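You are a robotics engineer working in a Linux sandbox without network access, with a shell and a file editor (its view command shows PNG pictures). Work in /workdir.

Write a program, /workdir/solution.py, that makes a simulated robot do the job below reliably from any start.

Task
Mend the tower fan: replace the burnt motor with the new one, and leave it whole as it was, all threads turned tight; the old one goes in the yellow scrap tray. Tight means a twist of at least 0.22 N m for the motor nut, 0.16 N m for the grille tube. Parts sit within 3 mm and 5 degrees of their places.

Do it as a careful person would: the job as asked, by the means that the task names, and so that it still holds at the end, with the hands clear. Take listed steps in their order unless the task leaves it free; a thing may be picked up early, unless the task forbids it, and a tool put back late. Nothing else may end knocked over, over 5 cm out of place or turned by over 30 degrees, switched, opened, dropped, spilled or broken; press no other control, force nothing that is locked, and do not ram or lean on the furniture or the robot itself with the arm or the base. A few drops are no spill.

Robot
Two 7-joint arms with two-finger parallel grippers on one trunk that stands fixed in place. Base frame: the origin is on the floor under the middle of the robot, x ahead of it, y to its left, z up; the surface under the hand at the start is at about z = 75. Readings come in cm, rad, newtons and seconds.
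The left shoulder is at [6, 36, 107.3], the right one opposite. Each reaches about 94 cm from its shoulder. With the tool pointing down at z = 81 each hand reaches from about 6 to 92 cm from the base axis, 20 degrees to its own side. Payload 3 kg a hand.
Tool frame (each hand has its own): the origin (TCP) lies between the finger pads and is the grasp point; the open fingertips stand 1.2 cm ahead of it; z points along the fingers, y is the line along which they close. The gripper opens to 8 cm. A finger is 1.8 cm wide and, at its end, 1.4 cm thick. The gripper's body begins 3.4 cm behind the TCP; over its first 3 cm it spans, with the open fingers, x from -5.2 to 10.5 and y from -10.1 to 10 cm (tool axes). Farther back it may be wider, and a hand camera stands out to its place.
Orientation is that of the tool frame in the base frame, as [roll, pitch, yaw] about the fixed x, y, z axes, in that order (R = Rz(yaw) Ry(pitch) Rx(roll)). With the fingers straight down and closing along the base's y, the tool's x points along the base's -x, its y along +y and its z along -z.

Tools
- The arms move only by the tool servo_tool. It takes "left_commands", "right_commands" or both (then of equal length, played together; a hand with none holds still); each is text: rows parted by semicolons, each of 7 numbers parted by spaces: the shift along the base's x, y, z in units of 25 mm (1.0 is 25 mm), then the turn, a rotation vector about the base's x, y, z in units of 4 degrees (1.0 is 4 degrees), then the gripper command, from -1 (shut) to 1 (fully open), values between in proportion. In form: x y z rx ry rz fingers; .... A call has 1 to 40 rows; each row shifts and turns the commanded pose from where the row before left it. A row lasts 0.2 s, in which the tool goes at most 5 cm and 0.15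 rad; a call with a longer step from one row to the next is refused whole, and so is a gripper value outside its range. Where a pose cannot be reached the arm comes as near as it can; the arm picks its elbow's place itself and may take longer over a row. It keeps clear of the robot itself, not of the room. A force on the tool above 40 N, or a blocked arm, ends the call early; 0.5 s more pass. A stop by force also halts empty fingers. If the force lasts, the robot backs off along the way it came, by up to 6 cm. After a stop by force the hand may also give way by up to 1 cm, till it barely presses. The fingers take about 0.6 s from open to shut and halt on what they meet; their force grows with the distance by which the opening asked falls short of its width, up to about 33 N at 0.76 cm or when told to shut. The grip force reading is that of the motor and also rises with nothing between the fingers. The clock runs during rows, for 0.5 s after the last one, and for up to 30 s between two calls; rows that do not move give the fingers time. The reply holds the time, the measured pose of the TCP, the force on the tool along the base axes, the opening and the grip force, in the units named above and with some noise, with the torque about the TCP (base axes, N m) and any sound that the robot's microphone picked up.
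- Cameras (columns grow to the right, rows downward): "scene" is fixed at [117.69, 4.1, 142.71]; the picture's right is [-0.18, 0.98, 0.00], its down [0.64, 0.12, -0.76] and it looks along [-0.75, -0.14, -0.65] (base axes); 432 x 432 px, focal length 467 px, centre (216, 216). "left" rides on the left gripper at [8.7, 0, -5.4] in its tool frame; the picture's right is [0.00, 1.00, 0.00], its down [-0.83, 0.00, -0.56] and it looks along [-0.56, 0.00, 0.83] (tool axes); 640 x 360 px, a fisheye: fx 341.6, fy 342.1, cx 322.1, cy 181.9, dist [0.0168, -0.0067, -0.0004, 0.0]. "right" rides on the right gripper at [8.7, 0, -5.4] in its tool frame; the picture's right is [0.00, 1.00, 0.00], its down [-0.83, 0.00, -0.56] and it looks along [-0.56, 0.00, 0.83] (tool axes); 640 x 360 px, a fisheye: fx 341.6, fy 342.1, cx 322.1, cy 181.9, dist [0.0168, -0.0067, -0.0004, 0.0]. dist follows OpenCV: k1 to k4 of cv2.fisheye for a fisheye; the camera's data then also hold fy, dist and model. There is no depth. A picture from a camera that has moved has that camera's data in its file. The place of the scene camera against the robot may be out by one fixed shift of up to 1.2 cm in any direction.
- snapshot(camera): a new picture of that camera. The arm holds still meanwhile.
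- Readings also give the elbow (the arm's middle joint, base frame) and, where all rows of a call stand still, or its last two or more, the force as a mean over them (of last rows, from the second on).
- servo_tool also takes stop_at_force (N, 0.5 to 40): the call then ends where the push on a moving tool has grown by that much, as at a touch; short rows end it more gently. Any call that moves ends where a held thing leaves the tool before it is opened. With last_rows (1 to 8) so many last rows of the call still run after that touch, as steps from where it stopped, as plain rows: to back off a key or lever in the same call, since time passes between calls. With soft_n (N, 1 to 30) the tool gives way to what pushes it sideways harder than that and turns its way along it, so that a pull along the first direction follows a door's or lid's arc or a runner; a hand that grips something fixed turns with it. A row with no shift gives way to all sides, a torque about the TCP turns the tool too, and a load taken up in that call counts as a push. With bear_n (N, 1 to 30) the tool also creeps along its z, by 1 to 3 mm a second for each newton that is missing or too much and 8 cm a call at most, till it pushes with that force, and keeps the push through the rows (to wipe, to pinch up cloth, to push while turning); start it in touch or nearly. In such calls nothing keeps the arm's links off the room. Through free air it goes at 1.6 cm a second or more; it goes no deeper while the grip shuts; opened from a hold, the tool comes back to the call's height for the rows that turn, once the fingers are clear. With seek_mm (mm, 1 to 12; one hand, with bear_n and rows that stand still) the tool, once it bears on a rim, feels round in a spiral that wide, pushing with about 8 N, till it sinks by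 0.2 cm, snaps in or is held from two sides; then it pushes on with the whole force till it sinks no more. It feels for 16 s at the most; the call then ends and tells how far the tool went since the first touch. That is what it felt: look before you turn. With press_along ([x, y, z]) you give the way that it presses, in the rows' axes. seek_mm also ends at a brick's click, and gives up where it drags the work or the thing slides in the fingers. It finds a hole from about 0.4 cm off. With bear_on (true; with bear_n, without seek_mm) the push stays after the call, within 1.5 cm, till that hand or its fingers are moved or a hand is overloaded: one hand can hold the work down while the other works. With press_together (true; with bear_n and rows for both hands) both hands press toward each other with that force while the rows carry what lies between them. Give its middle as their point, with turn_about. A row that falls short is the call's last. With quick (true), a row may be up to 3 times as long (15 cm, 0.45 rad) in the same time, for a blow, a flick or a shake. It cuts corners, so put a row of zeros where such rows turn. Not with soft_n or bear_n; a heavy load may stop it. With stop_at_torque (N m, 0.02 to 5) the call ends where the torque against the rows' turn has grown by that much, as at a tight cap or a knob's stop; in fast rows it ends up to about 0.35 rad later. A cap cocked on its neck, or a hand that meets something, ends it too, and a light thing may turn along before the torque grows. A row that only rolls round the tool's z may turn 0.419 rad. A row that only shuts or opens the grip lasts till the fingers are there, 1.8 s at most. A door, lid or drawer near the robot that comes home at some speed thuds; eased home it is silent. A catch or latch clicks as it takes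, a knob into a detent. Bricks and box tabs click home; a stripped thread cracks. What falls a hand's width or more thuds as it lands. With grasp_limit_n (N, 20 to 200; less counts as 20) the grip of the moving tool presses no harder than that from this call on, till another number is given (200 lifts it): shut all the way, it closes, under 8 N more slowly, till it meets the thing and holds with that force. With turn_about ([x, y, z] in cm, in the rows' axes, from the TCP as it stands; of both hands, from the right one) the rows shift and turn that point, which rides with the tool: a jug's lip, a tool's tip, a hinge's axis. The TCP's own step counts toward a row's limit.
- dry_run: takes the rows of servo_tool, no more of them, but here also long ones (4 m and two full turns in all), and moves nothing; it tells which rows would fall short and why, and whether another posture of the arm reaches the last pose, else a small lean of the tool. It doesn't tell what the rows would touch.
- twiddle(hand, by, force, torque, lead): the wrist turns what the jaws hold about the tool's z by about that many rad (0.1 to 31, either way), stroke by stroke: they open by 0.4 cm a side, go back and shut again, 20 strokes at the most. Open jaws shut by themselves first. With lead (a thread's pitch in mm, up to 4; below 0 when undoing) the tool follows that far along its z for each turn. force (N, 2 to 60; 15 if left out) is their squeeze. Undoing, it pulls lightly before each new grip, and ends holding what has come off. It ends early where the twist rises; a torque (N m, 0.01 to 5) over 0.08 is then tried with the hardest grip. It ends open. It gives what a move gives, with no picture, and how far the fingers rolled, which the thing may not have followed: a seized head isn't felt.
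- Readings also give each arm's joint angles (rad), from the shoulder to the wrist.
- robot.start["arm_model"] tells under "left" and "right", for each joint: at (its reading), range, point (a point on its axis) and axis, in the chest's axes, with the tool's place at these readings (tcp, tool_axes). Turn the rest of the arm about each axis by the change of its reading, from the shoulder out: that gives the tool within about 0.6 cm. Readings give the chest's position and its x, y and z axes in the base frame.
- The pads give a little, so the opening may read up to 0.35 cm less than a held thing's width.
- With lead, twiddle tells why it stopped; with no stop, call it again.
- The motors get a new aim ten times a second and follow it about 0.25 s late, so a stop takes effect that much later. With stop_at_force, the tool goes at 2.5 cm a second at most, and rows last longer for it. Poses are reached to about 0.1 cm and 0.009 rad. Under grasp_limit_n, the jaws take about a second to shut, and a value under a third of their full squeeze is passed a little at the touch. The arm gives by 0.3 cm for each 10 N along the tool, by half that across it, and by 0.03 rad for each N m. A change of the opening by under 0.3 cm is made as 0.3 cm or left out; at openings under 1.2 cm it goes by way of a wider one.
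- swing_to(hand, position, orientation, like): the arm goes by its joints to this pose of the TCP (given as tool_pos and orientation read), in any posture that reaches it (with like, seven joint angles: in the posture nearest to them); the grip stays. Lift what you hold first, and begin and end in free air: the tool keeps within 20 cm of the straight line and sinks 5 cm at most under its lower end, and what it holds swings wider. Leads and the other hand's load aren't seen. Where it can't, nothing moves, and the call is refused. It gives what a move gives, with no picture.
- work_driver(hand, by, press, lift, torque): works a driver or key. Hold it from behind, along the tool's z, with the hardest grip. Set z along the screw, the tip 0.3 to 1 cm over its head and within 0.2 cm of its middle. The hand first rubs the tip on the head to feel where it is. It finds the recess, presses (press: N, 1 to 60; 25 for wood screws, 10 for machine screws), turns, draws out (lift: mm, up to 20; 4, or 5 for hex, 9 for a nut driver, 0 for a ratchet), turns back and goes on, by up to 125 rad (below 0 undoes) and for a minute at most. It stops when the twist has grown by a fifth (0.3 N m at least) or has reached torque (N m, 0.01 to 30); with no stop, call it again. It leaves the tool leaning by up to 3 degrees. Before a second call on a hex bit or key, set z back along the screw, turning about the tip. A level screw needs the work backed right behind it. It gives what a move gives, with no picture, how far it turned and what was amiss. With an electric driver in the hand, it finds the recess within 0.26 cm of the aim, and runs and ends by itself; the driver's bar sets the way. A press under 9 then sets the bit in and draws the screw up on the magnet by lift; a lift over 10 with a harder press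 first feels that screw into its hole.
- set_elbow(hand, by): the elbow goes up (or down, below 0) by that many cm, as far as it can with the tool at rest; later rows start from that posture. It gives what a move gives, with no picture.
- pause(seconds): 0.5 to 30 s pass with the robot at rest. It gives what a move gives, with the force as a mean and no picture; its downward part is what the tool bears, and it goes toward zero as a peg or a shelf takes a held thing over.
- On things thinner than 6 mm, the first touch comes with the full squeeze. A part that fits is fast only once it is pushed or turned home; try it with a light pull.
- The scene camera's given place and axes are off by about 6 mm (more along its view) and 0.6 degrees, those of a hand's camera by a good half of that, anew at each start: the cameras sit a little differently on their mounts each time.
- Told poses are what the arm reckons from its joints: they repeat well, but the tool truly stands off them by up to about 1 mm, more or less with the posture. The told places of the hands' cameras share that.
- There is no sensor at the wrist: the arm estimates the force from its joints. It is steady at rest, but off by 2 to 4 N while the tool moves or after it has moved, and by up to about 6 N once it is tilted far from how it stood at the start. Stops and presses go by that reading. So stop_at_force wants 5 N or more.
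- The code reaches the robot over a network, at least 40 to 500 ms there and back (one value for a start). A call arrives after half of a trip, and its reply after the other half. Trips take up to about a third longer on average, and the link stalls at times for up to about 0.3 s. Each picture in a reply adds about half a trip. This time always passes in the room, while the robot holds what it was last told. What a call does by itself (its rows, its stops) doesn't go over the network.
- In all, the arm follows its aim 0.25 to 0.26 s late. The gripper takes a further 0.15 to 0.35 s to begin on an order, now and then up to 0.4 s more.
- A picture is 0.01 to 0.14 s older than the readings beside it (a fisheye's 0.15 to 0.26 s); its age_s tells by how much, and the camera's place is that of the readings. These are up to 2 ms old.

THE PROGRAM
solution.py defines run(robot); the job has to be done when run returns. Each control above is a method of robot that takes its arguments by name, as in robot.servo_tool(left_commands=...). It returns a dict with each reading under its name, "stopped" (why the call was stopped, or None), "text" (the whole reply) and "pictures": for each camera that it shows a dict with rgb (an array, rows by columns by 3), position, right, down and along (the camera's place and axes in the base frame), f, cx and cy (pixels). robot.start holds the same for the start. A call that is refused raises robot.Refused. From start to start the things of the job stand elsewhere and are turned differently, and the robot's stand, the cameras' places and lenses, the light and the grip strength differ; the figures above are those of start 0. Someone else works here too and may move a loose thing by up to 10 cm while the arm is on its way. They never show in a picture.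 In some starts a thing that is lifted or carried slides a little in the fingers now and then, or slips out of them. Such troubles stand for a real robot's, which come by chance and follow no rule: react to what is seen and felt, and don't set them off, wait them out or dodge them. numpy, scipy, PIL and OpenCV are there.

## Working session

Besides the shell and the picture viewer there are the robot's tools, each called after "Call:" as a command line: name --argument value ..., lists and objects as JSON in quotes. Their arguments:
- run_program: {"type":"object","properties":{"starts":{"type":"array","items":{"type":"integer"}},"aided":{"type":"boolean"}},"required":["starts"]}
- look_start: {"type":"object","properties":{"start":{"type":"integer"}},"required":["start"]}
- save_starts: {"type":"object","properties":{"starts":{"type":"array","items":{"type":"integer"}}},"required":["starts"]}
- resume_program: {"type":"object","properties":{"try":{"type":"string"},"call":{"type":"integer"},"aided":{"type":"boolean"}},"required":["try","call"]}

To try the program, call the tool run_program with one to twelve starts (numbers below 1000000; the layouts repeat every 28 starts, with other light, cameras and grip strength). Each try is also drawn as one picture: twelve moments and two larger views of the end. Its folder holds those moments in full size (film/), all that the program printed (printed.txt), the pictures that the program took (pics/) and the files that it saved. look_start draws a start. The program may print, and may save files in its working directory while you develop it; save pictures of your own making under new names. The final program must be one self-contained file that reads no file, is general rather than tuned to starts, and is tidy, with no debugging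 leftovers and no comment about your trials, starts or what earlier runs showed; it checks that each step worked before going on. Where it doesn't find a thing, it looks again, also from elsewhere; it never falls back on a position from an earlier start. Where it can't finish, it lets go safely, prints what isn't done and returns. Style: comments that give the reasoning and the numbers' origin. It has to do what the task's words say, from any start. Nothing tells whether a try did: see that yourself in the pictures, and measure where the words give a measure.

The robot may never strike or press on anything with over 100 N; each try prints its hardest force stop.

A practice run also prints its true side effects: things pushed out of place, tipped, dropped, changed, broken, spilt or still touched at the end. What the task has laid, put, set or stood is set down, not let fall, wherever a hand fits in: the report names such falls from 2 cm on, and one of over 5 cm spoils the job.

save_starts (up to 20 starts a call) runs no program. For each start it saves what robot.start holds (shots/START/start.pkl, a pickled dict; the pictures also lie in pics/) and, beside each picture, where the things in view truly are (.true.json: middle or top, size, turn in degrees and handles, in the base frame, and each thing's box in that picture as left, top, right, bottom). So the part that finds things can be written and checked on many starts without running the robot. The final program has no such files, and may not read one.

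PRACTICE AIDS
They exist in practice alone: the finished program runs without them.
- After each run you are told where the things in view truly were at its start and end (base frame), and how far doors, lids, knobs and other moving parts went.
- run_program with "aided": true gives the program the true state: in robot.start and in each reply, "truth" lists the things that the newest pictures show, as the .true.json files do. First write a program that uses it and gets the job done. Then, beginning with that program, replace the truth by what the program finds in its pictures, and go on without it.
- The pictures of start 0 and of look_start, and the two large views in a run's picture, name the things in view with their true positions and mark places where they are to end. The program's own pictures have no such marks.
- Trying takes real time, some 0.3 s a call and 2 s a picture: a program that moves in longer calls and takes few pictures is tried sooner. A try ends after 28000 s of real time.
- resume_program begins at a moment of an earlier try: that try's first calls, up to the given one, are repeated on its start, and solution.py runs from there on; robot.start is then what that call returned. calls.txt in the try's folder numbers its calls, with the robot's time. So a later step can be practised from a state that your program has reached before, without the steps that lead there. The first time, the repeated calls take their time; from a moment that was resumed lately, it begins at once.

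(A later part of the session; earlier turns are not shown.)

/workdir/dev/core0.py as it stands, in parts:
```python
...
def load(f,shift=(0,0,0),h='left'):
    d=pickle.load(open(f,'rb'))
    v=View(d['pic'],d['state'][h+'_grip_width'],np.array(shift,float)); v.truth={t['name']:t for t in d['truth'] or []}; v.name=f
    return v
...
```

View /workdir/v/a.png

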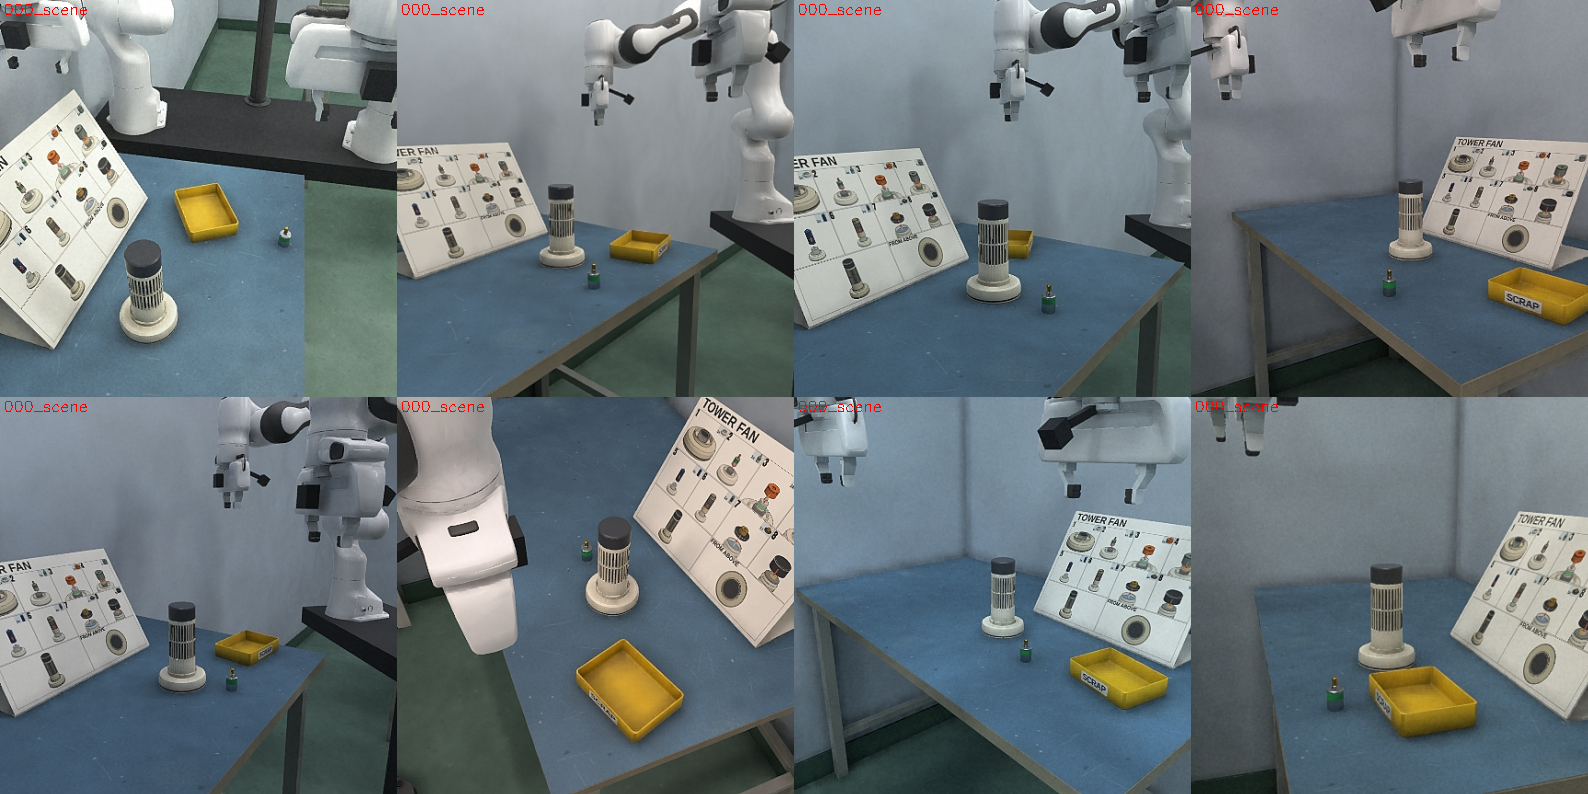

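```bash
cd /workdir; cat > src/00_head.py <<'E'
"""Mend the tower fan.

From the bottom up the fan is: base, motor, sleeve, motor nut (threaded), blower drum and grille
tube (threaded).  The bearing plate and the top cap stay on the tube.  One hand takes the parts
off and stands them on the table, swaps the motors and builds the fan up again.  The base is
loose, so the hand presses it on the table while it turns a thread.

Everything is found with the hand cameras and looked at again just before it is touched, after
it is lifted and after it is let go.  Lengths are in cm, angles in degrees, forces in N.
"""
from dataclasses import dataclass, field
from functools import cached_property

import cv2
import numpy as np
from scipy.spatial.transform import Rotation

TABLE = 75.0                                # height of the table top, from the robot's description
UP = np.array([0.0, 0.0, 1.0])


class Unfinished(Exception):
    """The job cannot be taken any further."""


def unit(v):
    v = np.asarray(v, float)
    return v / np.linalg.norm(v, axis=-1, keepdims=True)


def apart(a, b):
    """The level distance between points."""
    return np.linalg.norm(np.asarray(a)[..., :2] - np.asarray(b)[..., :2], axis=-1)


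def frame_about(axis):
    """A rotation whose third column is the given axis."""
    x = unit(np.cross([0, 1, 0] if abs(axis[1]) < 0.9 else [1, 0, 0], axis))
    return np.column_stack([x, np.cross(axis, x), axis])


def ring_points(radius, height, angles):
    return np.stack(np.broadcast_arrays(radius * np.cos(angles), radius * np.sin(angles), height), -1)


def circle(count):
    return np.linspace(0, 2 * np.pi, count, endpoint=False)


def grid(*axes):
    return np.stack(np.meshgrid(*axes, indexing="ij"), -1).reshape(-1, len(axes)).astype(float)


def disc_points(centre, radius, step):
    """A level grid of points round a centre."""
    offsets = step * np.arange(-int(radius / step), int(radius / step) + 1)
    points = grid(offsets, offsets, [0])
    return centre + points[np.linalg.norm(points, axis=1) <= radius]


E
cat > src/10_parts.py <<'E'
# ---------------------------------------------------------------- the parts

@dataclass(eq=False)
class Part:
    """A turned part.  Heights count along its axis from its underside."""
    name: str
    bodies: list                                    # convex pieces with a clear outline: (radius, height) rings
    cores: list = field(default_factory=list)       # pieces without one: (radius, from, to)
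    wall_marks: list = field(default_factory=list)  # rings where the side shows an edge
    lid_marks: list = field(default_factory=list)   # rings where an upper face does
    bands: list = field(default_factory=list)       # colours of the side: (colour, radius, from, to)
    lids: list = field(default_factory=list)        # colours of upper faces: (colour, radius, height)
    grip: float = 0.0                               # height of the TCP on the part
    width: float = 0.0                              # what the gripper reads when it holds the part
    seat: float = 0.0                               # height of its underside in the fan, over the table
    pitch: float = 0.0                              # of its thread
    turns: float = 0.0                              # from tight to free

    @cached_property
    def cylinders(self):
        return [(max(r for r, _ in body), body[0][1], body[-1][1]) for body in self.bodies] + self.cores

    @property
    def radius(self):
        return max(radius for radius, _, _ in self.cylinders)

    @property
    def height(self):
        return max(top for _, _, top in self.cylinders)

    @cached_property
    def patches(self):
        """Sample points of each coloured face: colour, points and outward normals."""
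        found = []
        for colour, radius, low, high in self.bands:
            points = np.vstack([ring_points(radius, z, circle(12)) for z in (low, high)])
            found.append((colour, points, unit(points * [1, 1, 0])))
        for colour, radius, height in self.lids:
            found.append((colour, ring_points(radius, height, circle(12)), np.tile(UP, (12, 1))))
        return found


# The profiles are measured on pictures of the parts, to about 0.05 cm.
BASE = Part("base", [[(5.19, 0.6), (5.18, 2.0), (4.95, 2.4)]], cores=[(3.3, 2.4, 3.2), (1.75, 2.4, 4.0)],
            lid_marks=[(2.9, 3.21)], bands=[("cream", 5.2, 1.0, 1.8)], lids=[("cream", 4.6, 2.6)])
MOTOR_SIZES = dict(bodies=[[(1.21, 1.6), (1.21, 2.93)], [(0.37, 3.5), (0.37, 4.7)]], cores=[(1.2, 0.0, 1.6)],
                   lid_marks=[(1.21, 2.93)], grip=2.9, width=2.37, seat=2.6)
NEW_MOTOR = Part("new motor", **MOTOR_SIZES, bands=[("green", 1.2, 1.9, 2.3), ("brass", 0.37, 3.9, 4.4)],
                 lids=[("steel", 0.9, 2.93)])
OLD_MOTOR = Part("burnt motor", **MOTOR_SIZES, bands=[("burnt", 1.2, 1.9, 2.3), ("brass", 0.37, 3.9, 4.4)],
                 lids=[("burnt", 0.9, 2.93)])
SLEEVE = Part("motor sleeve", [[(1.65, 0.0), (1.65, 1.56)]], lid_marks=[(1.65, 1.56), (0.46, 1.56)],
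              bands=[("orange", 1.65, 0.3, 1.2)], lids=[("orange", 1.35, 1.56)], grip=1.5, width=3.26, seat=4.3)
NUT = Part("motor nut", [[(2.21, 0.0), (2.21, 3.17)]], lid_marks=[(2.21, 3.17), (0.45, 3.17)],
           bands=[("grey", 2.2, 0.5, 2.6)], lids=[("grey", 1.8, 3.17)],
           grip=2.5, width=4.37, seat=3.0, pitch=0.2, turns=3.0)
DRUM = Part("blower drum", [[(2.03, 0.0), (2.03, 8.6)]], cores=[(0.3, 8.6, 10.3)], lid_marks=[(2.03, 8.6)],
            bands=[("blue", 2.0, 0.6, 3.5), ("blue", 2.0, 5.5, 8.0)], lids=[("blue", 1.6, 8.6)],
            grip=7.6, width=4.0, seat=6.4)
# The cap would spin on the tube, so the grip is as deep as the palm allows: the pads reach the tube.
TUBE = Part("grille tube", [[(2.81, 0.0), (2.87, 12.33), (2.87, 15.05), (2.65, 15.3)]], wall_marks=[(2.87, 12.33)],
            bands=[("cream", 2.8, 0.9, 2.0), ("cream", 2.8, 11.7, 12.0), ("dark", 2.87, 12.8, 14.6)],
            lids=[("dark", 2.2, 15.3)], grip=12.12, width=5.64, seat=2.6, pitch=0.3, turns=2.5)

# Colours as logarithms of red/green, blue/green and brightness, each less the table's value: that
# takes out the light and the camera's cast.  Middle and spread are measured on pictures.
COLOURS = {
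    "table": ((0.02, -0.01, 0.0), (0.055, 0.04, 1.5)),
    "floor": ((0.06, -0.27, 0.0), (0.05, 0.04, 1.5)),
    "cream": ((0.29, -0.27, 0.3), (0.05, 0.045, 0.9)),
    "dark": ((0.20, -0.11, -0.5), (0.07, 0.05, 0.5)),
    "grey": ((0.17, -0.18, 0.0), (0.05, 0.04, 0.9)),
    "steel": ((0.22, -0.17, 0.3), (0.08, 0.08, 0.7)),
    "blue": ((-0.28, 0.38, -0.5), (0.22, 0.18, 1.5)),
    "green": ((-0.65, -0.55, -0.7), (0.45, 0.3, 1.2)),
    "brass": ((0.33, -0.95, -0.4), (0.15, 0.45, 1.0)),
    "burnt": ((0.65, -0.80, -1.2), (0.3, 0.45, 0.7)),
    "orange": ((0.83, -0.97, -0.2), (0.17, 0.4, 1.0)),
    "yellow": ((0.50, -1.45, 0.0), (0.13, 0.5, 1.0)),
}

TRAY_HALF = np.array([7.5, 5.5])            # the tray's half length and half width
TRAY_HEIGHT, TRAY_WALL, TRAY_FLOOR = 3.5, 0.6, 0.4


@dataclass
class Pose:
    """Where a part is: the middle of its underside, and its axis."""
    foot: np.ndarray
    axis: np.ndarray = field(default_factory=UP.copy)

    @cached_property
    def frame(self):
        return frame_about(self.axis)

    @property
    def tilt(self):
        return np.degrees(np.arccos(np.clip(self.axis[2], -1, 1)))

    def at(self, height):
        return self.foot + height * self.axis

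    def place(self, local):
        return self.foot + local @ self.frame.T

    def local(self, points):
        return (points - self.foot) @ self.frame

    def nudged(self, change, axes, pivot):
        """The pose after a shift (change[:3]) and a turn about the pivot (change[3:]) along these axes."""
        spin = Rotation.from_rotvec(axes @ change[3:], degrees=True).as_matrix()
        return Pose(pivot + spin @ (self.foot - pivot) + axes @ change[:3], spin @ self.axis)


E
cat > src/20_view.py <<'E'
# ---------------------------------------------------------------- pictures

# The hand camera's place and axes (right, down, along) in the tool frame, as its pictures tell them.
CAMERA_POS = np.array([8.66, 0, -5.41])
CAMERA_AXES = np.array([[0, 1, 0], [-0.8268, 0, -0.5625], [-0.5625, 0, 0.8268]])
# A finger's corners in the tool frame; y counts outward from the pad's face.
FINGER = np.array([(x, y, z) for x in (-0.9, 0, 0.9) for y, z in
                   [(0, 1.2), (1.4, 1.2), (0, -1.0), (1.55, -0.6), (2.5, -2.0), (1.6, -3.4), (3.4, -3.4)]])


def finger_points(opening, side, swell=0.0):
    points = FINGER + swell * np.sign(FINGER - [0, 1, -0.8])
    return (points + [0, opening / 2, 0]) * [1, side, 1]


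def log_colours(rgb):
    logs = np.log(cv2.GaussianBlur(rgb.astype(np.float32), (0, 0), 1.0) + 3)
    return np.stack([logs[..., 0] - logs[..., 1], logs[..., 2] - logs[..., 1], logs.mean(-1)], -1)


def table_colour(rgb):
    """The colour of the table in a picture from high up, where it is the one large blue thing."""
    colours = log_colours(rgb)
    blueness = colours[..., 1] - colours[..., 0]
    return np.median(colours[blueness > np.percentile(blueness, 85) - 0.15], axis=0)


class View:
    """A hand camera's picture, with the place of the camera and of the tool that carries it."""

    def __init__(self, pic, opening, white, mount_error):
        self.pic = pic
        self.height, self.width = pic["rgb"].shape[:2]
        self.told_axes = Rotation.from_matrix([pic["right"], pic["down"], pic["along"]]).as_matrix()
        self.tool_rot = self.told_axes.T @ CAMERA_AXES
        self.tool_pos = pic["position"] - self.tool_rot @ CAMERA_POS
        self.remount(mount_error)
        self.colours = log_colours(pic["rgb"]) - white
        self.likenesses = {}
        # Edges are measured on the square root of the brightness, so that dark parts count too.
        self.smooth = cv2.GaussianBlur(np.sqrt(pic["rgb"].astype(np.float32) + 4), (0, 0), 0.8)
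        self.usable = np.zeros((self.height, self.width), np.uint8)
        self.usable[3:-3, 3:-3] = 1
        for side in (-1, 1):
            corners = self.project(self.tool_pos + finger_points(opening, side, 0.2) @ self.tool_rot.T)
            cv2.fillConvexPoly(self.usable, cv2.convexHull(corners.round().astype(np.int32)), 0)

    def remount(self, error):
        """Allow for a camera that sits off its told place by a shift and a turn (tool axes)."""
        self.eye = self.pic["position"] + self.tool_rot @ error[:3]
        self.axes = self.told_axes @ Rotation.from_rotvec(self.tool_rot @ error[3:], degrees=True).as_matrix().T

    def project(self, points):
        """Pixels of points in the base frame (OpenCV's fisheye model)."""
        c = (points - self.eye) @ self.axes.T
        rho = np.hypot(c[..., 0], c[..., 1]) + 1e-9
        theta = np.minimum(np.arctan2(rho, c[..., 2]), 1.5)
        t2, k = theta * theta, self.pic["dist"]
        scale = theta * (1 + t2 * (k[0] + t2 * (k[1] + t2 * (k[2] + t2 * k[3])))) / rho
        return np.stack([self.pic["cx"] + self.pic["f"] * scale * c[..., 0],
                         self.pic["cy"] + self.pic["fy"] * scale * c[..., 1]], -1)

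    def sample(self, colour, points):
        """How like the colour the picture is at these points (0 to 1), and whether it shows them."""
        if colour not in self.likenesses:
            middle, spread = np.float32(COLOURS[colour])
            self.likenesses[colour] = 1 / (1 + ((((self.colours - middle) / spread) ** 2).sum(-1) / 2.5) ** 3)
        rows, columns = self.indices(points)
        return self.likenesses[colour][rows, columns], self.usable[rows, columns] > 0

    def shows(self, points):
        return self.usable[self.indices(points)] > 0

    def indices(self, points):
        """Rows and columns of points; what is out of the picture lands on its unusable border."""
        pixels = self.project(points) + 0.5
        return (np.clip(pixels[..., 1], 0, self.height - 1).astype(int),
                np.clip(pixels[..., 0], 0, self.width - 1).astype(int))

    def find_edges(self, pixels, normals, reach):
        """The clearest edge within reach pixels along each normal: its offset and strength."""
        steps = np.arange(-reach - 1, reach + 1.01, 0.5)
        at = (pixels[:, None] + steps[:, None] * normals[:, None]).astype(np.float32)
        along = np.float32(normals[:, None, ::-1] * [1, -1])
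        colours = sum(cv2.remap(self.smooth, at + k * along, None, cv2.INTER_CUBIC,
                                borderMode=cv2.BORDER_REPLICATE) for k in (-1, 0, 1)) / 3
        slope = np.linalg.norm(colours[:, 2:] - colours[:, :-2], axis=2)
        before, mid, after, steps = slope[:, :-2], slope[:, 1:-1], slope[:, 2:], steps[2:-2]
        peaks = np.where((mid >= before) & (mid >= after), mid, 0)
        best = np.argmax(peaks * np.exp(-0.5 * (steps / reach) ** 2), axis=1)
        b, m, a, strength = (x[np.arange(len(best)), best] for x in (before, mid, after, peaks))
        fraction = np.clip((a - b) / np.maximum(2 * (2 * m - a - b), 1e-6), -0.5, 0.5)
        return steps[best] + 0.5 * fraction, strength


E
rm src/25_shape.py.bak 2>/dev/null; mv src/25_shape.py dev/old_shape.py; cat > src/25_fit.py <<'E'
# ---------------------------------------------------------------- parts in pictures

def hidden_by(cylinders, points, eye, margin):
    """Which points the eye cannot see for the cylinders (all in the part's own axes)."""
    way = eye - points
    a = (way[..., :2] ** 2).sum(-1) + 1e-9
    b = (way[..., :2] * points[..., :2]).sum(-1)
    rise = np.where(np.abs(way[..., 2]) < 1e-9, 1e-9, way[..., 2])
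    hidden = np.zeros(a.shape, bool)
    for radius, low, high in cylinders:
        square = b * b - a * ((points[..., :2] ** 2).sum(-1) - (radius + margin) ** 2)
        root = np.sqrt(np.maximum(square, 0))
        t0, t1 = (low - margin - points[..., 2]) / rise, (high + margin - points[..., 2]) / rise
        enter = np.maximum(np.maximum((-b - root) / a, np.minimum(t0, t1)), 0)
        leave = np.minimum(np.minimum((-b + root) / a, np.maximum(t0, t1)), 1)
        hidden |= (square > 0) & (enter < leave)
    return hidden


def in_sight(view, points, others):
    """Which points are in the picture and not behind one of the other parts."""
    seen = view.shows(points)
    for part, pose in others.items():
        seen &= ~hidden_by(part.cylinders, pose.local(points), pose.local(view.eye), 0.1)
    return seen


def outline(rings, eye, spacing):
    """Points along a convex body's outline as the eye sees it, and the outline's direction there."""
    points = np.vstack([ring_points(r, z, circle(96)) for r, z in rings])
    seen = (points - eye) @ frame_about(unit(unit(points - eye).mean(0)))
    flat = seen[:, :2] / np.maximum(seen[:, 2:], 0.1)
    order = cv2.convexHull(flat.astype(np.float32), returnPoints=False).ravel()
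    order = np.append(order, order[0])
    run = np.append(0, np.cumsum(np.linalg.norm(np.diff(flat[order], axis=0), axis=1)))
    stops = np.arange(0, run[-1], spacing)
    here, ahead = (np.column_stack([np.interp(s, run, c) for c in points[order].T])
                   for s in (stops, (stops + 0.2 * spacing) % run[-1]))
    return here, unit(ahead - here + 1e-9)


def visible_edges(view, part, pose, others):
    """The part's edges that the picture should show: points and directions in its own axes."""
    eye, cylinders = pose.local(view.eye), part.cylinders
    spacing = 4 / view.pic["f"]                     # one point every four pixels
    pieces = []
    for i, rings in enumerate(part.bodies):
        points, ways = outline(rings, eye, spacing)
        rest = [c for c in cylinders[:i] + cylinders[i + 1:] if c[2] > cylinders[i][1]]
        pieces.append((points, ways, ~hidden_by(rest, points, eye, 0.08)))
    for mark in part.wall_marks + part.lid_marks:
        angles = circle(int(2 * np.pi * mark[0] / (spacing * np.linalg.norm(eye - [0, 0, mark[1]]))) + 6)
        points = ring_points(*mark, angles)
        facing = ring_points(1, 0, angles) if mark in part.wall_marks else UP
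        seen = ((unit(eye - points) * facing).sum(1) > 0.2) & ~hidden_by(cylinders, points + 0.12 * facing, eye, 0)
        pieces.append((points, ring_points(1, 0, angles + np.pi / 2), seen))
    points, ways, seen = (np.concatenate(p) for p in zip(*pieces))
    seen &= in_sight(view, pose.place(points), others)
    return points[seen], ways[seen]


class EdgeMatch:
    """The edges of a part at some pose, each paired with the clearest edge near it in the picture."""

    def __init__(self, view, part, pose, others, reach):
        self.points, ways = visible_edges(view, part, pose, others)
        pixels = view.project(pose.place(self.points))
        along = unit(view.project(pose.place(self.points + 0.02 * ways)) - pixels + 1e-9)
        self.normals = along[:, ::-1] * [1, -1]
        offsets, strength = view.find_edges(pixels, self.normals, reach) if len(pixels) else np.zeros((2, 0))
        self.targets = pixels + offsets[:, None] * self.normals
        self.weights = np.clip((strength - 0.1) / 0.4, 0, 1)     # grain stays under 0.1, outlines pass 0.5
        self.support = (self.weights * (np.abs(offsets) < 1.3)).sum() / max(len(pixels), 20)

    def errors(self, view, pose):
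        return self.weights * ((view.project(pose.place(self.points)) - self.targets) * self.normals).sum(1)


def fit_edges(scene, slack, reach):
    """The numbers x for which the parts of scene(x) lie best on the pictures' edges.

    scene(x) lists (view, part, pose, others); slack tells how far each number is likely to be from 0.
    """
    slack = np.asarray(slack, float)
    moves = np.diag(slack)[slack > 0]
    amounts = np.zeros(len(moves))
    for span in (reach, 0.7 * reach, 0.4 * reach, 3, 2):
        span = max(round(span), 2)
        matches = [EdgeMatch(*item, span) for item in scene(amounts @ moves)]

        def errors(a):
            return np.concatenate([m.errors(item[0], item[2]) for m, item in zip(matches, scene(a @ moves))])

        now = errors(amounts)
        slopes = np.column_stack([(errors(amounts + step) - now) / 1e-3 for step in 1e-3 * np.eye(len(moves))])
        change = np.zeros(len(moves))
        for _ in range(6):
            # Far misses count less.  Neighbouring points err alike, so each counts as 2 px unsure.
            weights = 0.25 / (1 + ((now + slopes @ change) / max(0.7, span / 4)) ** 2)
            change = np.linalg.solve(slopes.T @ (slopes * weights[:, None]) + np.eye(len(moves)),
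                                     -slopes.T @ (weights * now) - amounts)
        amounts += change
    return amounts @ moves


def colour_score(view, part, feet, axis, others, ground=None):
    """How well the picture's colours agree with the part standing at each of these feet (0 to 1)."""
    frame = frame_about(axis)
    total = weight = 0
    for colour, points, normals in part.patches:
        world = feet[:, None] + points @ frame.T
        seen = (unit(view.eye - world) * (normals @ frame.T)).sum(-1) > 0.2
        seen &= in_sight(view, world, others)
        count = seen.sum(1)
        share = np.minimum(count / 3, 1)
        total = total + share * (view.sample(colour, world)[0] * seen).sum(1) / np.maximum(count, 1)
        weight = weight + share
    score = total / np.maximum(weight, 0.5 * len(part.patches))
    if ground is None:
        return score
    # The ground must show all round the part: that tells it from the drawings on the leaflet.
    rim = np.vstack([ring_points(part.radius + 0.6, z, circle(12)) for z in (0, part.height)]) @ frame.T
    world = feet[:, None] + rim
    world[..., 2] = feet[:, None, 2] + min(rim[:, 2].min() + 0.6, 0)
    local = (world - feet[:, None]) @ frame
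    eyes = ((view.eye - feet) @ frame)[:, None]
    seen = in_sight(view, world, others) & ~hidden_by(part.cylinders, local, eyes, 0.2)
    around = (view.sample(ground, world)[0] * seen).sum(1) / np.maximum(seen.sum(1), 6)
    return score * np.minimum(around / 0.7, 1)


@dataclass
class Sighting:
    pose: Pose
    edges: float                                    # the share of its edges that the picture shows
    colours: float

    @property
    def score(self):
        return self.edges * self.colours

    @property
    def sure(self):
        return self.edges > 0.45 and self.colours > 0.4


ON_GROUND = (0.7, 0.7, 0, 0, 0, 0)                  # slack of a part that stands on a known height


def measure(view, part, guess, others, slack=ON_GROUND, axes=np.eye(3), pivot=None, miss=0.5):
    """Fit the part's edges, from a guess that misses by up to so many cm."""
    pivot = guess.foot if pivot is None else pivot
    reach = np.clip(miss * view.pic["f"] / np.linalg.norm(view.eye - guess.at(part.height / 2)), 4, 16)
    change = fit_edges(lambda x: [(view, part, guess.nudged(x, axes, pivot), others)], slack, reach)
    pose = guess.nudged(change, axes, pivot)
    return Sighting(pose, EdgeMatch(view, part, pose, others, 2).support,
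                    colour_score(view, part, pose.foot[None], pose.axis, others)[0])


def best_sighting(sightings):
    """The best of the sure sightings, or None."""
    return max((s for s in sightings if s and s.sure), key=lambda s: s.score, default=None)


def search_upright(view, part, centre, radius, others, ground="table"):
    """Look for the part standing within the radius of the centre, on the centre's height."""
    step = min(part.radius / 2.5, 1.0)
    feet = disc_points(centre, radius, step)
    feet = feet[view.shows(feet) | view.shows(feet + part.height * UP)]
    scores = colour_score(view, part, feet, UP, others, ground)
    sightings = []
    while len(sightings) < 3 and scores.max(initial=0) > 0.25:
        peak = feet[np.argmax(scores)]
        near = disc_points(peak, 2.5 * step, step / 3)
        fine = colour_score(view, part, near, UP, others, ground)
        guess = near[fine >= 0.93 * fine.max()].mean(0)
        sightings.append(measure(view, part, Pose(guess), others))
        scores[(apart(feet, peak) < part.radius + 1) | (scores < 0.7 * fine.max())] = 0
    return best_sighting(sightings)


E
cat > dev/core.py <<'E'
import glob,pickle,json,sys,time
for _f in sorted(glob.glob('/workdir/src/*.py')): exec(compile(open(_f).read(),_f,'exec'))
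np.set_printoptions(precision=2,suppress=True,linewidth=200)
PARTS={'tower fan base':BASE,'new motor':NEW_MOTOR,'burnt motor':OLD_MOTOR,'motor sleeve':SLEEVE,'motor nut':NUT,'blower drum':DRUM,'grille tube':TUBE}
HALF={BASE:2,NEW_MOTOR:2.4,OLD_MOTOR:2.4,SLEEVE:.78,NUT:1.6,DRUM:5.15,TUBE:6.6}
def true_poses(truth):
    return {PARTS[t['name']]:Pose(np.array(t['centre'])-HALF[PARTS[t['name']]]*UP) for t in truth or [] if t['name'] in PARTS}
def shot(s):
    st=pickle.load(open(f'/workdir/shots/{s}/start.pkl','rb')); T=[]
    for c in('scene','left','right'): T+=json.load(open(f'/workdir/shots/{s}/pics/000_{c}.true.json'))['things']
    return st,T
def draw(view,items,scale=1):
    im=cv2.resize(view.pic['rgb'],None,fx=scale,fy=scale,interpolation=cv2.INTER_CUBIC)
    for part,pose,others in items:
        for p in view.project(pose.place(visible_edges(view,part,pose,others)[0])): cv2.circle(im,tuple(np.round((p+.5)*scale-.5).astype(int)),1,(255,0,0),-1)
    return im
def show(ims,cols=2):
    ims=list(ims)
    while len(ims)%cols: ims.append(np.zeros_like(ims[0]))
    cv2.imwrite('/workdir/v/a.png',np.vstack([np.hstack(ims[i:i+cols]) for i in range(0,len(ims),cols)])[:,:,::-1])
E
cat > dev/t1.py <<'E'
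exec(open('/workdir/dev/core.py').read())
cam=pickle.load(open('/workdir/dev/cam1.pkl','rb')); cam[3:]=np.degrees(cam[3:])
white=table_colour(shot(1)[0]['pictures']['left']['rgb'])
D=[pickle.load(open(f,'rb')) for f in sorted(glob.glob('/workdir/runs/021_start1/m??.pkl'))]
T=true_poses(sum([d['truth'] for d in D],[]))
for part in T:
    out=[];t0=time.time()
    for i,d in enumerate(D):
        v=View(d['pic'],d['state']['left_grip_width'],white,cam)
        oth={k:p for k,p in T.items() if k is not part}
        s=search_upright(v,part,T[part].foot+[3.3,-2.1,0],25,oth,'yellow' if part is OLD_MOTOR else 'table')
        vis=in_sight(v,T[part].at(part.height)[None],oth)[0]
        out.append('%d:'%i+('%s e%.2f c%.2f'%((s.pose.foot-T[part].foot)[:2],s.edges,s.colours) if s else 'MISS' if vis else '-'))
    print(part.name,'%.2fs'%((time.time()-t0)/20),'; '.join(out))
E
python3 dev/t1.py
```

```text
base 0.15s 0:[0.08 0.07] e1.00 c1.00; 1:[0.07 0.07] e0.96 c1.00; 2:[0.09 0.06] e0.99 c0.90; 3:[0.09 0.05] e1.00 c0.94; 4:MISS; 5:[0.06 0.07] e0.99 c0.87; 6:[0.08 0.09] e0.99 c1.00; 7:MISS; 8:[0.05 0.07] e0.97 c1.00; 9:[0.06 0.04] e0.98 c0.85; 10:MISS; 11:[0.07 0.03] e0.99 c0.98; 12:[0.06 0.1 ] e1.00 c0.82; 13:[0.08 0.07] e1.00 c0.93; 14:[0.06 0.07] e0.99 c0.90; 15:[0.13 0.1 ] e0.83 c1.00; 16:[0.1  0.01] e0.81 c1.00; 17:-; 18:[0.1  0.08] e0.99 c1.00; 19:[0.11 0.09] e0.97 c0.96
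new motor 0.51s 0:[0.12 0.03] e0.90 c0.94; 1:[0.11 0.02] e0.92 c0.87; 2:-; 3:[ 0.11 -0.03] e0.91 c0.90; 4:[14.5  -1.93] e0.61 c0.46; 5:[12.85 -1.46] e0.48 c0.43; 6:-; 7:[0.12 0.04] e0.93 c0.89; 8:[0.09 0.05] e0.94 c0.91; 9:[ 0.16 -0.02] e0.95 c0.89; 10:[ 0.1  -0.01] e0.98 c0.86; 11:[0.12 0.01] e0.88 c0.66; 12:-; 13:[11.38 -4.37] e0.48 c0.54; 14:-; 15:[0.14 0.07] e0.93 c0.87; 16:[0.11 0.06] e0.94 c0.92; 17:[0.12 0.11] e0.93 c0.98; 18:-; 19:[0.13 0.13] e0.96 c0.91
motor sleeve 0.22s 0:[0.07 0.01] e0.92 c0.99; 1:[0.07 0.02] e0.98 c0.77; 2:[0.07 0.01] e0.97 c0.77; 3:[ 0.08 -0.01] e0.97 c0.76; 4:-; 5:[0.08 0.01] e0.99 c0.75; 6:[0.09 0.03] e0.99 c0.84; 7:MISS; 8:MISS; 9:[0.06 0.02] e1.00 c0.63; 10:[0.05 0.02] e0.98 c0.73; 11:[0.05 0.02] e0.97 c0.80; 12:-; 13:[ 0.04 -0.01] e1.00 c0.90; 14:[0.06 0.05] e0.99 c0.94; 15:[0.07 0.07] e0.99 c0.93; 16:[0.06 0.03] e1.00 c0.99; 17:[0.04 0.06] e1.00 c0.98; 18:-; 19:[0.08 0.04] e0.99 c0.89
blower drum 0.18s 0:[0.14 0.05] e0.94 c0.90; 1:-; 2:-; 3:[0.14 0.05] e0.99 c0.98; 4:[0.14 0.09] e0.90 c0.86; 5:[0.09 0.02] e0.98 c0.81; 6:[0.05 0.02] e0.97 c0.82; 7:[0.   0.02] e0.94 c0.74; 8:[0.01 0.04] e0.91 c0.73; 9:MISS; 10:[-0.01 -0.02] e1.00 c0.67; 11:[0.1  0.01] e0.97 c0.72; 12:-; 13:[0.15 0.05] e0.77 c0.72; 14:[ 0.07 -0.03] e0.99 c0.88; 15:[0.15 0.  ] e0.80 c0.63; 16:-; 17:[0.15 0.08] e0.95 c0.62; 18:[0.13 0.05] e0.90 c0.82; 19:-
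motor nut 0.14s 0:[0.05 0.05] e0.90 c0.91; 1:[0.04 0.04] e0.95 c0.87; 2:[0.07 0.01] e0.93 c0.87; 3:[0.06 0.01] e0.90 c0.95; 4:MISS; 5:[0.03 0.05] e0.98 c0.99; 6:-; 7:[0.07 0.07] e0.87 c0.64; 8:[0.04 0.04] e0.89 c0.71; 9:[ 0.07 -0.04] e0.91 c0.73; 10:[0.06 0.03] e0.94 c0.72; 11:[0.03 0.05] e0.91 c0.93; 12:[0.06 0.08] e0.94 c0.75; 13:[0.03 0.05] e0.92 c0.96; 14:[0.02 0.07] e0.95 c0.89; 15:[0.13 0.11] e0.85 c0.95; 16:[0.06 0.04] e0.88 c0.89; 17:[0.06 0.11] e0.94 c0.91; 18:[0.07 0.08] e0.87 c0.94; 19:[0.08 0.09] e0.84 c0.85
grille tube 0.20s 0:[ 0.13 -0.01] e0.97 c0.95; 1:[0.11 0.02] e0.86 c0.90; 2:[ 0.15 -0.  ] e0.89 c0.93; 3:[ 0.15 -0.03] e0.98 c0.95; 4:[0.12 0.07] e0.95 c0.95; 5:[0.12 0.07] e0.83 c0.97; 6:-; 7:-; 8:[0.13 0.02] e0.90 c0.86; 9:[ 0.14 -0.12] e0.81 c0.76; 10:-; 11:[0.15 0.04] e0.97 c0.95; 12:[0.13 0.04] e0.94 c0.91; 13:-; 14:[ 0.28 -0.07] e0.61 c0.85; 15:-; 16:[0.13 0.08] e0.99 c0.43; 17:[0.19 0.2 ] e0.94 c0.46; 18:[0.12 0.12] e0.71 c0.42; 19:[0.16 0.12] e0.77 c0.49
burnt motor 0.46s 0:-; 1:-; 2:[-1.03 -0.04] e0.48 c0.79; 3:-; 4:-; 5:[-0.78 -1.52] e0.60 c0.62; 6:[ 1.53 -1.28] e0.63 c0.87; 7:[-0.91 -1.4 ] e0.68 c0.64; 8:[ 0.86 -0.04] e0.65 c0.74; 9:[-1.97  1.16] e0.64 c0.67; 10:[-0.88 -1.56] e0.64 c0.60; 11:MISS; 12:-; 13:[8.72 6.16] e0.52 c0.52; 14:-; 15:[-0.87 -2.11] e0.48 c0.65; 16:-; 17:MISS; 18:-; 19:-
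```

```bash
cd /workdir; cat > dev/t2.py <<'E'
exec(open('/workdir/dev/core.py').read())
cam=pickle.load(open('/workdir/dev/cam1.pkl','rb')); cam[3:]=np.degrees(cam[3:])
white=table_colour(shot(1)[0]['pictures']['left']['rgb'])
ims=[]
fs=[f'021_start1/m{i:02d}' for i in (6,15,8,4)]+[f'013_start1/i{i}' for i in range(6)]+[f'014_start1/j{i}' for i in range(8)]
for f in fs:
    d=pickle.load(open(f'/workdir/runs/{f}.pkl','rb')); T=true_poses(d['truth'])
    v=View(d['pic'],d['state']['left_grip_width'],white,cam)
    for m in (OLD_MOTOR,NEW_MOTOR):
      if m in T and len(ims)<15:
        p=T[m]; c=v.project(p.at(2.5)); r=int(3.6*341/np.linalg.norm(v.eye-p.at(2.5)))
        if m is NEW_MOTOR and r<80: continue
        im=cv2.getRectSubPix(d['pic']['rgb'],(2*r,2*r),tuple(map(float,c))); im=cv2.resize(im,(300,300),interpolation=cv2.INTER_CUBIC)
        cv2.putText(im,f[-3:],(3,14),0,.5,(255,0,0),1); ims.append(im)
        o=[]
        for col,pts,n in m.patches+[('can',ring_points(1.2,.8,circle(12)),ring_points(1,0,circle(12)))]:
            w=p.place(pts); k=((unit(v.eye-w)*n).sum(1)>.3)&v.shows(w)
            o.append((col,np.median(v.colours[v.indices(w[k])],0) if k.any() else None))
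        print(f,m.name,p.foot,*['%s %s'%x for x in o])
show(ims,5)
E
python3 dev/t2.py
```

```text
021_start1/m06 burnt motor [52.  -4.9 74.2] burnt [ 0.7  -1.26 -1.63] brass None burnt [ 0.83 -0.83 -1.82] can [ 0.5  -1.12 -0.47]
021_start1/m15 burnt motor [52.  -4.9 74.2] burnt [ 0.79 -1.24 -1.9 ] brass [ 0.73 -0.47 -0.81] burnt [ 0.85 -0.84 -1.59] can [ 0.51 -1.34 -0.32]
021_start1/m15 new motor [68.3 20.1 75. ] green [-0.85 -0.73 -0.94] brass [ 0.3  -1.2  -1.21] steel [ 0.23 -0.16 -0.02] can [-0.07  0.03 -0.81]
021_start1/m08 burnt motor [52.  -4.9 74.2] burnt [ 0.63 -1.26 -1.41] brass None burnt [ 0.79 -0.97 -1.73] can [ 0.5  -1.06 -0.29]
021_start1/m04 burnt motor [52.  -4.9 74.2] burnt None brass None burnt None can None
013_start1/i0 burnt motor [74.1  4.6 77.6] burnt [ 0.87 -1.05 -0.56] brass [ 0.87 -0.78 -1.1 ] burnt [ 0.88 -1.07 -0.7 ] can [ 0.4  -0.28 -1.6 ]
013_start1/i1 burnt motor [74.1  4.6 77.6] burnt [ 0.89 -1.13 -0.57] brass [ 1.08 -2.   -1.36] burnt [ 0.87 -0.95 -0.56] can [ 0.75 -0.49 -1.82]
013_start1/i2 burnt motor [74.1  4.6 77.6] burnt [ 0.87 -0.98 -0.59] brass [ 1.12 -2.01 -1.44] burnt [ 0.91 -1.08 -0.74] can [ 0.81 -0.53 -2.13]
013_start1/i3 burnt motor [74.1  4.6 77.6] burnt [ 0.91 -1.19 -0.67] brass [ 0.83 -1.6  -1.2 ] burnt [ 0.82 -0.74 -0.72] can [ 0.26 -0.15 -1.03]
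013_start1/i4 burnt motor [74.1  4.6 77.6] burnt [ 1.14 -0.69 -1.22] brass [ 1.01 -1.33 -1.26] burnt [ 0.91 -1.24 -0.63] can [ 0.36 -0.13 -1.39]
013_start1/i5 burnt motor [74.1  4.6 77.6] burnt [ 1.29 -0.35 -1.44] brass [ 0.67 -1.35 -1.14] burnt [ 0.63 -0.59 -1.8 ] can [ 0.33 -0.13 -1.57]
014_start1/j0 burnt motor [74.1  4.6 77.6] burnt [ 1.16 -0.37 -1.27] brass [ 0.53 -1.26 -0.83] burnt [ 0.59 -0.56 -1.75] can [ 0.41 -0.12 -1.64]
014_start1/j1 burnt motor [74.1  4.6 77.6] burnt [ 1.23 -0.32 -1.29] brass [ 0.5  -1.37 -1.07] burnt [ 0.58 -0.49 -1.59] can [ 0.29 -0.13 -1.07]
014_start1/j2 burnt motor [74.1  4.6 78.6] burnt [ 1.21 -0.32 -1.15] brass [ 0.5  -1.51 -1.18] burnt [ 0.61 -0.49 -1.68] can [ 0.61 -0.58 -2.05]
014_start1/j3 burnt motor [74.   4.6 83.6] burnt [ 1.27 -0.26 -1.18] brass [ 0.55 -1.68 -1.12] burnt [ 0.59 -0.49 -1.75] can [ 0.55 -0.55 -1.77]
```

View /workdir/v/a.png

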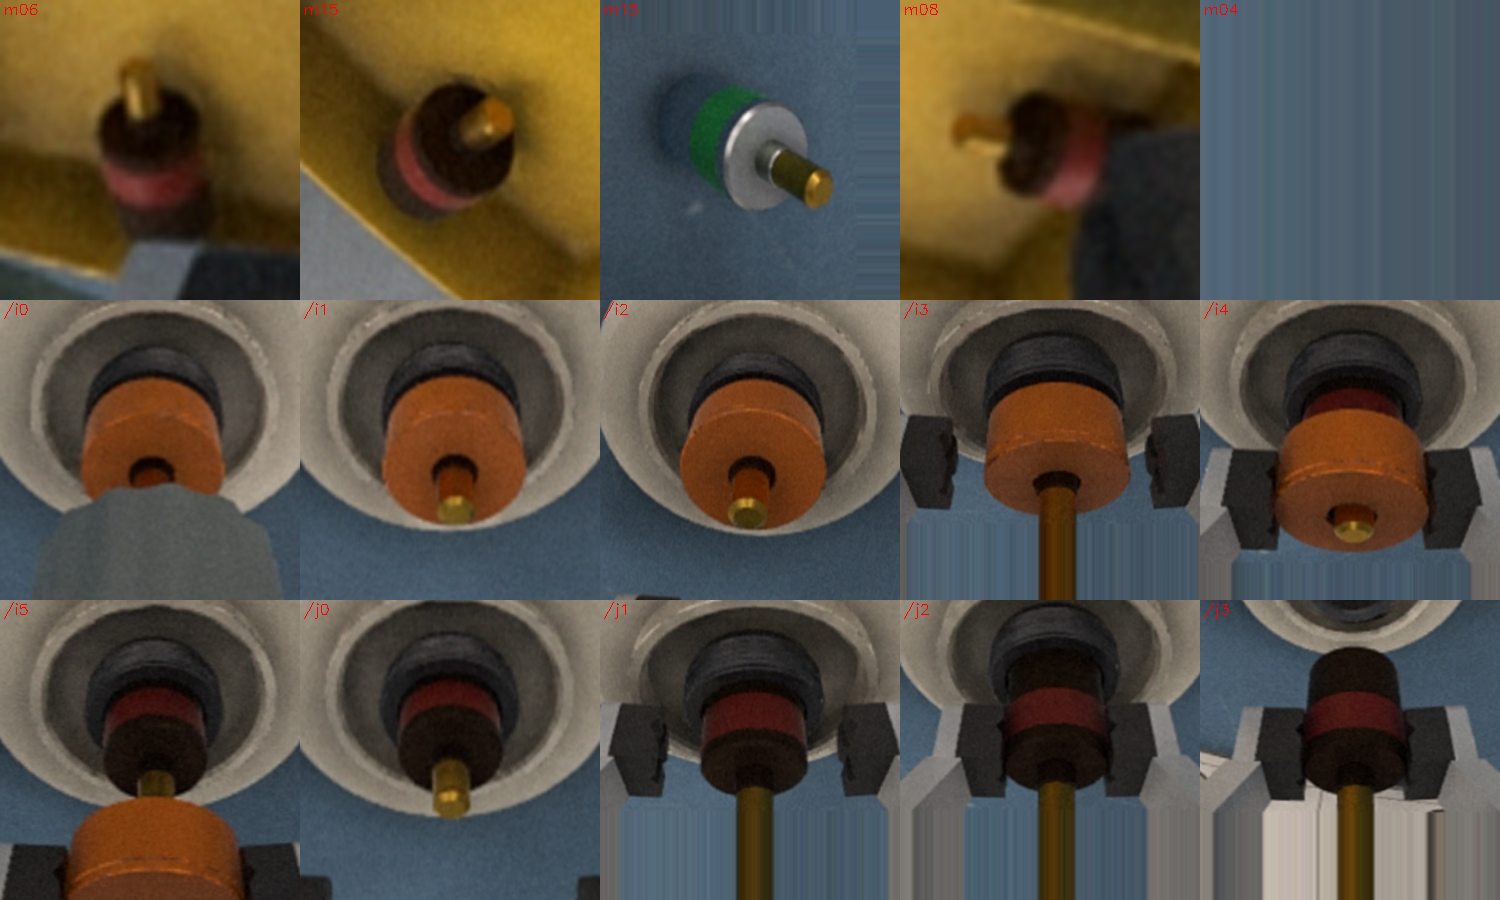

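```bash
cd /workdir; cut -c1-330 runs/014_start1/printed.txt | head -30; sed -n '/^def run/,$p' runs/014_start1/solution.py; for r in 015 018 019 020 021; do python3 - <<E
import pickle,glob
for f in sorted(glob.glob('/workdir/runs/${r}_start1/*.pkl')):
    for t in pickle.load(open(f,'rb'))['truth'] or []:
        if t['name']=='burnt motor': print(f[-18:],t['centre'],t['tilt']); break
    else: continue
    break
E
done
```

```text
287.2 move l [64.01, 9.96, 86.99] yaw 0 F [0.4, -0.5, -1.4] T [-0.11, 0.07, 0.15] w 3.26 20.0 
289.6 move l [64.02, 9.98, 78.04] yaw 0 F [0.6, 0.0, -1.6] T [-0.07, 0.19, 0.16] w 3.26 19.9 
292.3 move l [64.02, 10.01, 76.48] yaw 0 F [-1.5, 0.4, -1.9] T [-0.19, -0.12, 0.06] w 3.26 20.1 stopped in row 10 (left hand): the force on the tool changed by as much as was asked; the commanded pose now lies on the row's line, as far along as the tool got
293.9 move l [64.02, 10.01, 76.47] yaw 0 F [-1.3, 0.3, -1.9] T [-0.2, -0.1, 0.07] w 4.97 0.0 
295.3 move l [63.94, 10.01, 86.49] yaw 0 F [-0.1, -1.1, -1.9] T [0.05, -0.05, -0.01] w 4.97 0.2 
296.6 move l [74.0, 4.62, 85.9] yaw -20 F [-0.7, -0.7, -2.3] T [0.12, 0.01, -0.06] w 4.36 0.1 
       motor sleeve [64.0, 10.0, 75.8] y-89.0 t0; burnt motor [74.1, 4.6, 80.0] y-107.0 t0
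298.8 move l [74.09, 4.66, 80.5] yaw -20 F [-0.4, -0.8, 0.0] T [-0.03, -0.02, 0.01] w 4.36 0.0 
301.0 move l [74.08, 4.68, 80.47] yaw -20 F [0.1, -0.8, -0.5] T [0.0, 0.14, -0.11] w 2.38 19.2 
304.2 move l [74.09, 4.69, 81.46] yaw -20 F [-1.2, -1.2, -1.9] T [0.07, 0.07, -0.04] w 2.38 19.5 
       base [74.1, 4.6, 77.0] y-110.0 t0; burnt motor [74.1, 4.6, 81.0] y-107.0 t0
306.0 move l [74.04, 4.62, 86.49] yaw -20 F [1.0, 0.0, -2.2] T [-0.08, -0.12, -0.09] w 2.38 19.2 
       base [74.1, 4.6, 77.0] y-110.0 t0; burnt motor [74.0, 4.6, 86.0] y-107.0 t0
308.0 move l [54.51, 0.43, 87.99] yaw -20 F [0.8, 0.6, -2.1] T [-0.07, 0.26, -0.09] w 2.38 19.5 
309.4 move l [54.51, 0.35, 79.97] yaw -20 F [-0.7, -0.6, -1.7] T [-0.05, 0.01, 0.21] w 2.38 19.0 
312.1 move l [54.56, 0.35, 78.26] yaw -20 F [-0.9, 0.2, 1.1] T [-0.03, -0.08, 0.05] w 2.38 19.4 stopped in row 10 (left hand): the force on the tool changed by as much as was asked; the commanded pose now lies on the row's line, as far along as the tool got
313.7 move l [54.56, 0.35, 78.26] yaw -20 F [-1.0, 0.3, 0.9] T [0.0, -0.07, 0.06] w 4.37 0.0 
315.0 move l [54.55, 0.38, 88.22] yaw -20 F [0.1, -2.3, -2.9] T [0.16, 0.03, 0.13] w 4.37 0.1 
317.0 move l [68.3, 20.05, 88.0] yaw 0 F [-0.3, 0.6, -2.4] T [-0.03, -0.06, 0.14] w 4.37 0.1 
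318.0 move l [68.3, 20.07, 83.0] yaw 0 F [-0.7, -0.3, -1.1] T [-0.04, -0.11, 0.17] w 4.37 0.1 
       new motor [68.3, 20.1, 77.4] y-168.0 t0
320.0 move l [68.33, 20.07, 77.9] yaw 0 F [-1.1, 0.4, -0.2] T [0.09, -0.07, 0.05] w 4.37 0.1 
322.0 move l [68.34, 20.08, 77.9] yaw 0 F [-0.9, 0.5, -0.3] T [0.08, -0.08, 0.05] w 2.36 20.5 
323.2 move l [68.27, 20.1, 87.81] yaw 0 F [-0.2, 0.9, -2.6] T [-0.29, 0.0, 0.12] w 2.36 19.4 
324.9 move l [74.13, 4.58, 84.99] yaw -20 F [-0.2, -0.9, -1.7] T [0.21, 0.06, 0.07] w 2.36 19.8 
       base [74.1, 4.6, 77.0] y-110.0 t0; new motor [74.1, 4.5, 84.4] y172.0 t0
329.4 move l [74.13, 4.63, 81.71] yaw -20 F [-0.4, -0.3, -0.9] T [0.18, 0.1, 0.16] w 2.36 19.8 stopped in row 19 (left hand): the force on the tool changed by as much as was asked; the commanded pose now lies on the row's line, as far along as the tool got
       base [74.1, 4.6, 77.0] y-110.0 t0; new motor [74.1, 4.6, 81.2] y172.0 t0
331.2 move l [74.13, 4.56, 81.69] yaw -20 F [-0.3, -0.2, -0.8] T [0.01, -0.02, 0.13] w 4.36 0.0 
332.2 move l [74.04, 4.57, 87.61] yaw -20 F [-0.8, -0.3, -1.9] T [-0.15, -0.1, 0.03] w 4.36 0.0 
def run(robot):
    s=R(robot)
    f=np.array([74.1,4.6,0])
    s.move('left',[64,10,87],down(0))
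    s.move('left',[64,10,78],step=2)
    s.move('left',[64,10,76.0],step=.2,stop_at_force=5)
    s.grip('left',5)
    s.rel('left',[0,0,10])
    s.move('left',f+[0,0,86],down(-20),g=.1)
    tr(s,'sleeve','burnt',name='j0')
    s.move('left',f+[0,0,80.5],down(-20),step=1)
    s.snap('left','j1')
    s.grip('left',0)
    s.rel('left',[0,0,1],step=.1,still=3)
    tr(s,'base','burnt',name='j2')
    s.rel('left',[0,0,5],step=1)
    tr(s,'base','burnt',name='j3')
    s.move('left',[54.6,.3,88],down(-20))
    s.move('left',[54.6,.3,80],step=2)
    s.move('left',[54.6,.3,77],step=.2,stop_at_force=5)
    s.grip('left',4.4)
    s.rel('left',[0,0,10])
    s.move('left',[68.3,20.1,88],down(0))
    s.move('left',[68.3,20.1,83],down(0))
    tr(s,'burnt','new',name='j4')
    s.move('left',[68.3,20.1,77.9],down(0),step=1)
    s.grip('left',0)
    s.rel('left',[0,0,10])
    s.move('left',f+[0,0,85],down(-20))
    tr(s,'base','new',name='j5')
    s.move('left',f+[0,0,80],step=.2,stop_at_force=5)
    tr(s,'base','new',name='j6')
    s.grip('left',4.4)
    s.rel('left',[0,0,6])
    tr(s,'base','new',name='j7')
/015_start1/k0.pkl [54.5, 0.3, 77.8] 0
/018_start1/k0.pkl [54.5, 0.3, 77.8] 0
/019_start1/k3.pkl [54.5, 0.3, 77.8] 0
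s/020_start1/x.pkl [54.5, 0.3, 77.8] 0
021_start1/m00.pkl [52.0, -4.9, 76.6] 90
```

```bash
cd /workdir; sed -n '/^def run/,$p' runs/021_start1/solution.py; cut -c1-220 runs/021_start1/printed.txt | head -14; python3 - <<E
import pickle,glob
for f in ['020_start1/x','021_start1/m00','021_start1/m06']:
    for t in pickle.load(open('/workdir/runs/'+f+'.pkl','rb'))['truth'] or []:
        if 'tray' in t['name'] or 'burnt' in t['name']: print(f,t)
E
```

```text
def run(robot):
    s=R(robot)
    s.say=lambda *a:None
    s.rel('left',[0,0,14],g=1)
    f=np.array([74.1,4.6,0])
    i=0
    for yaw,d,z,w in [(0,3,95,8),(40,0,95,6),(80,4,96,4),(20,8,102,2),(-30,-4,94,8),(-70,3,95,1),(-110,0,95,8),(-150,5,97,5),(-190,0,95,8),(-215,6,100,3),(-130,10,105,8),(-60,12,108,8)]:
        Rm=down(yaw)
        s.move('left',f+Rm[:,0]*d+[0,0,z],Rm,g=w/4-1,still=4)
        s.snap('left','m%02d'%i); i+=1
    for p,yaw in [([83,20.5,95],-10),([66.1,-7.9,90],-30),([76,13.9,85],-50),([64,10,82],-60),([68.3,20.1,84],-100),([54.6,.3,88],-30),([74.1,4.6,85],-20),([74.1,4.6,83],40)]:
        s.move('left',[*s.cmd['left'][0][:2],96],g=1)
        s.move('left',[*p[:2],96],down(yaw))
        s.move('left',p,still=2)
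        s.snap('left','m%02d'%i); i+=1
    print(s.truth)
{'tower fan base': {'name': 'tower fan base', 'centre': [74.1, 4.6, 77.0], 'size': [10.4, 10.4, 4.0], 'yaw': -110.0, 'tilt': 0, 'foot_top_z': [75.0, 79.0]}, 'new motor': {'name': 'new motor', 'centre': [68.3, 20.1, 77.4]
020_start1/x {'name': 'burnt motor', 'centre': [54.5, 0.3, 77.8], 'size': [2.4, 2.4, 4.8], 'yaw': -107.0, 'tilt': 0, 'foot_top_z': [75.4, 80.2]}
020_start1/x {'name': 'yellow scrap tray', 'top': [54.6, 0.3, 75.4], 'size': [13.8, 9.8], 'yaw': -122.0}
020_start1/x {'name': 'yellow scrap tray', 'centre': [54.6, 0.3, 76.7], 'size': [15.0, 11.0, 3.5], 'yaw': -122.0, 'tilt': 0, 'foot_top_z': [75.0, 78.5]}
021_start1/m00 {'name': 'burnt motor', 'centre': [52.0, -4.9, 76.6], 'size': [2.4, 2.4, 4.8], 'yaw': 152.0, 'tilt': 90, 'foot_top_z': [75.2, 78.0]}
021_start1/m00 {'name': 'yellow scrap tray', 'top': [54.1, -0.9, 75.4], 'size': [13.8, 9.8], 'yaw': -122.0}
021_start1/m00 {'name': 'yellow scrap tray', 'centre': [54.1, -0.9, 76.7], 'size': [15.0, 11.0, 3.5], 'yaw': -122.0, 'tilt': 0, 'foot_top_z': [75.0, 78.5]}
021_start1/m06 {'name': 'burnt motor', 'centre': [52.0, -4.9, 76.6], 'size': [2.4, 2.4, 4.8], 'yaw': 152.0, 'tilt': 90, 'foot_top_z': [75.2, 78.0]}
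021_start1/m06 {'name': 'yellow scrap tray', 'top': [54.1, -0.9, 75.4], 'size': [13.8, 9.8], 'yaw': -122.0}
021_start1/m06 {'name': 'yellow scrap tray', 'centre': [54.1, -0.9, 76.7], 'size': [15.0, 11.0, 3.5], 'yaw': -122.0, 'tilt': 0, 'foot_top_z': [75.0, 78.5]}
```

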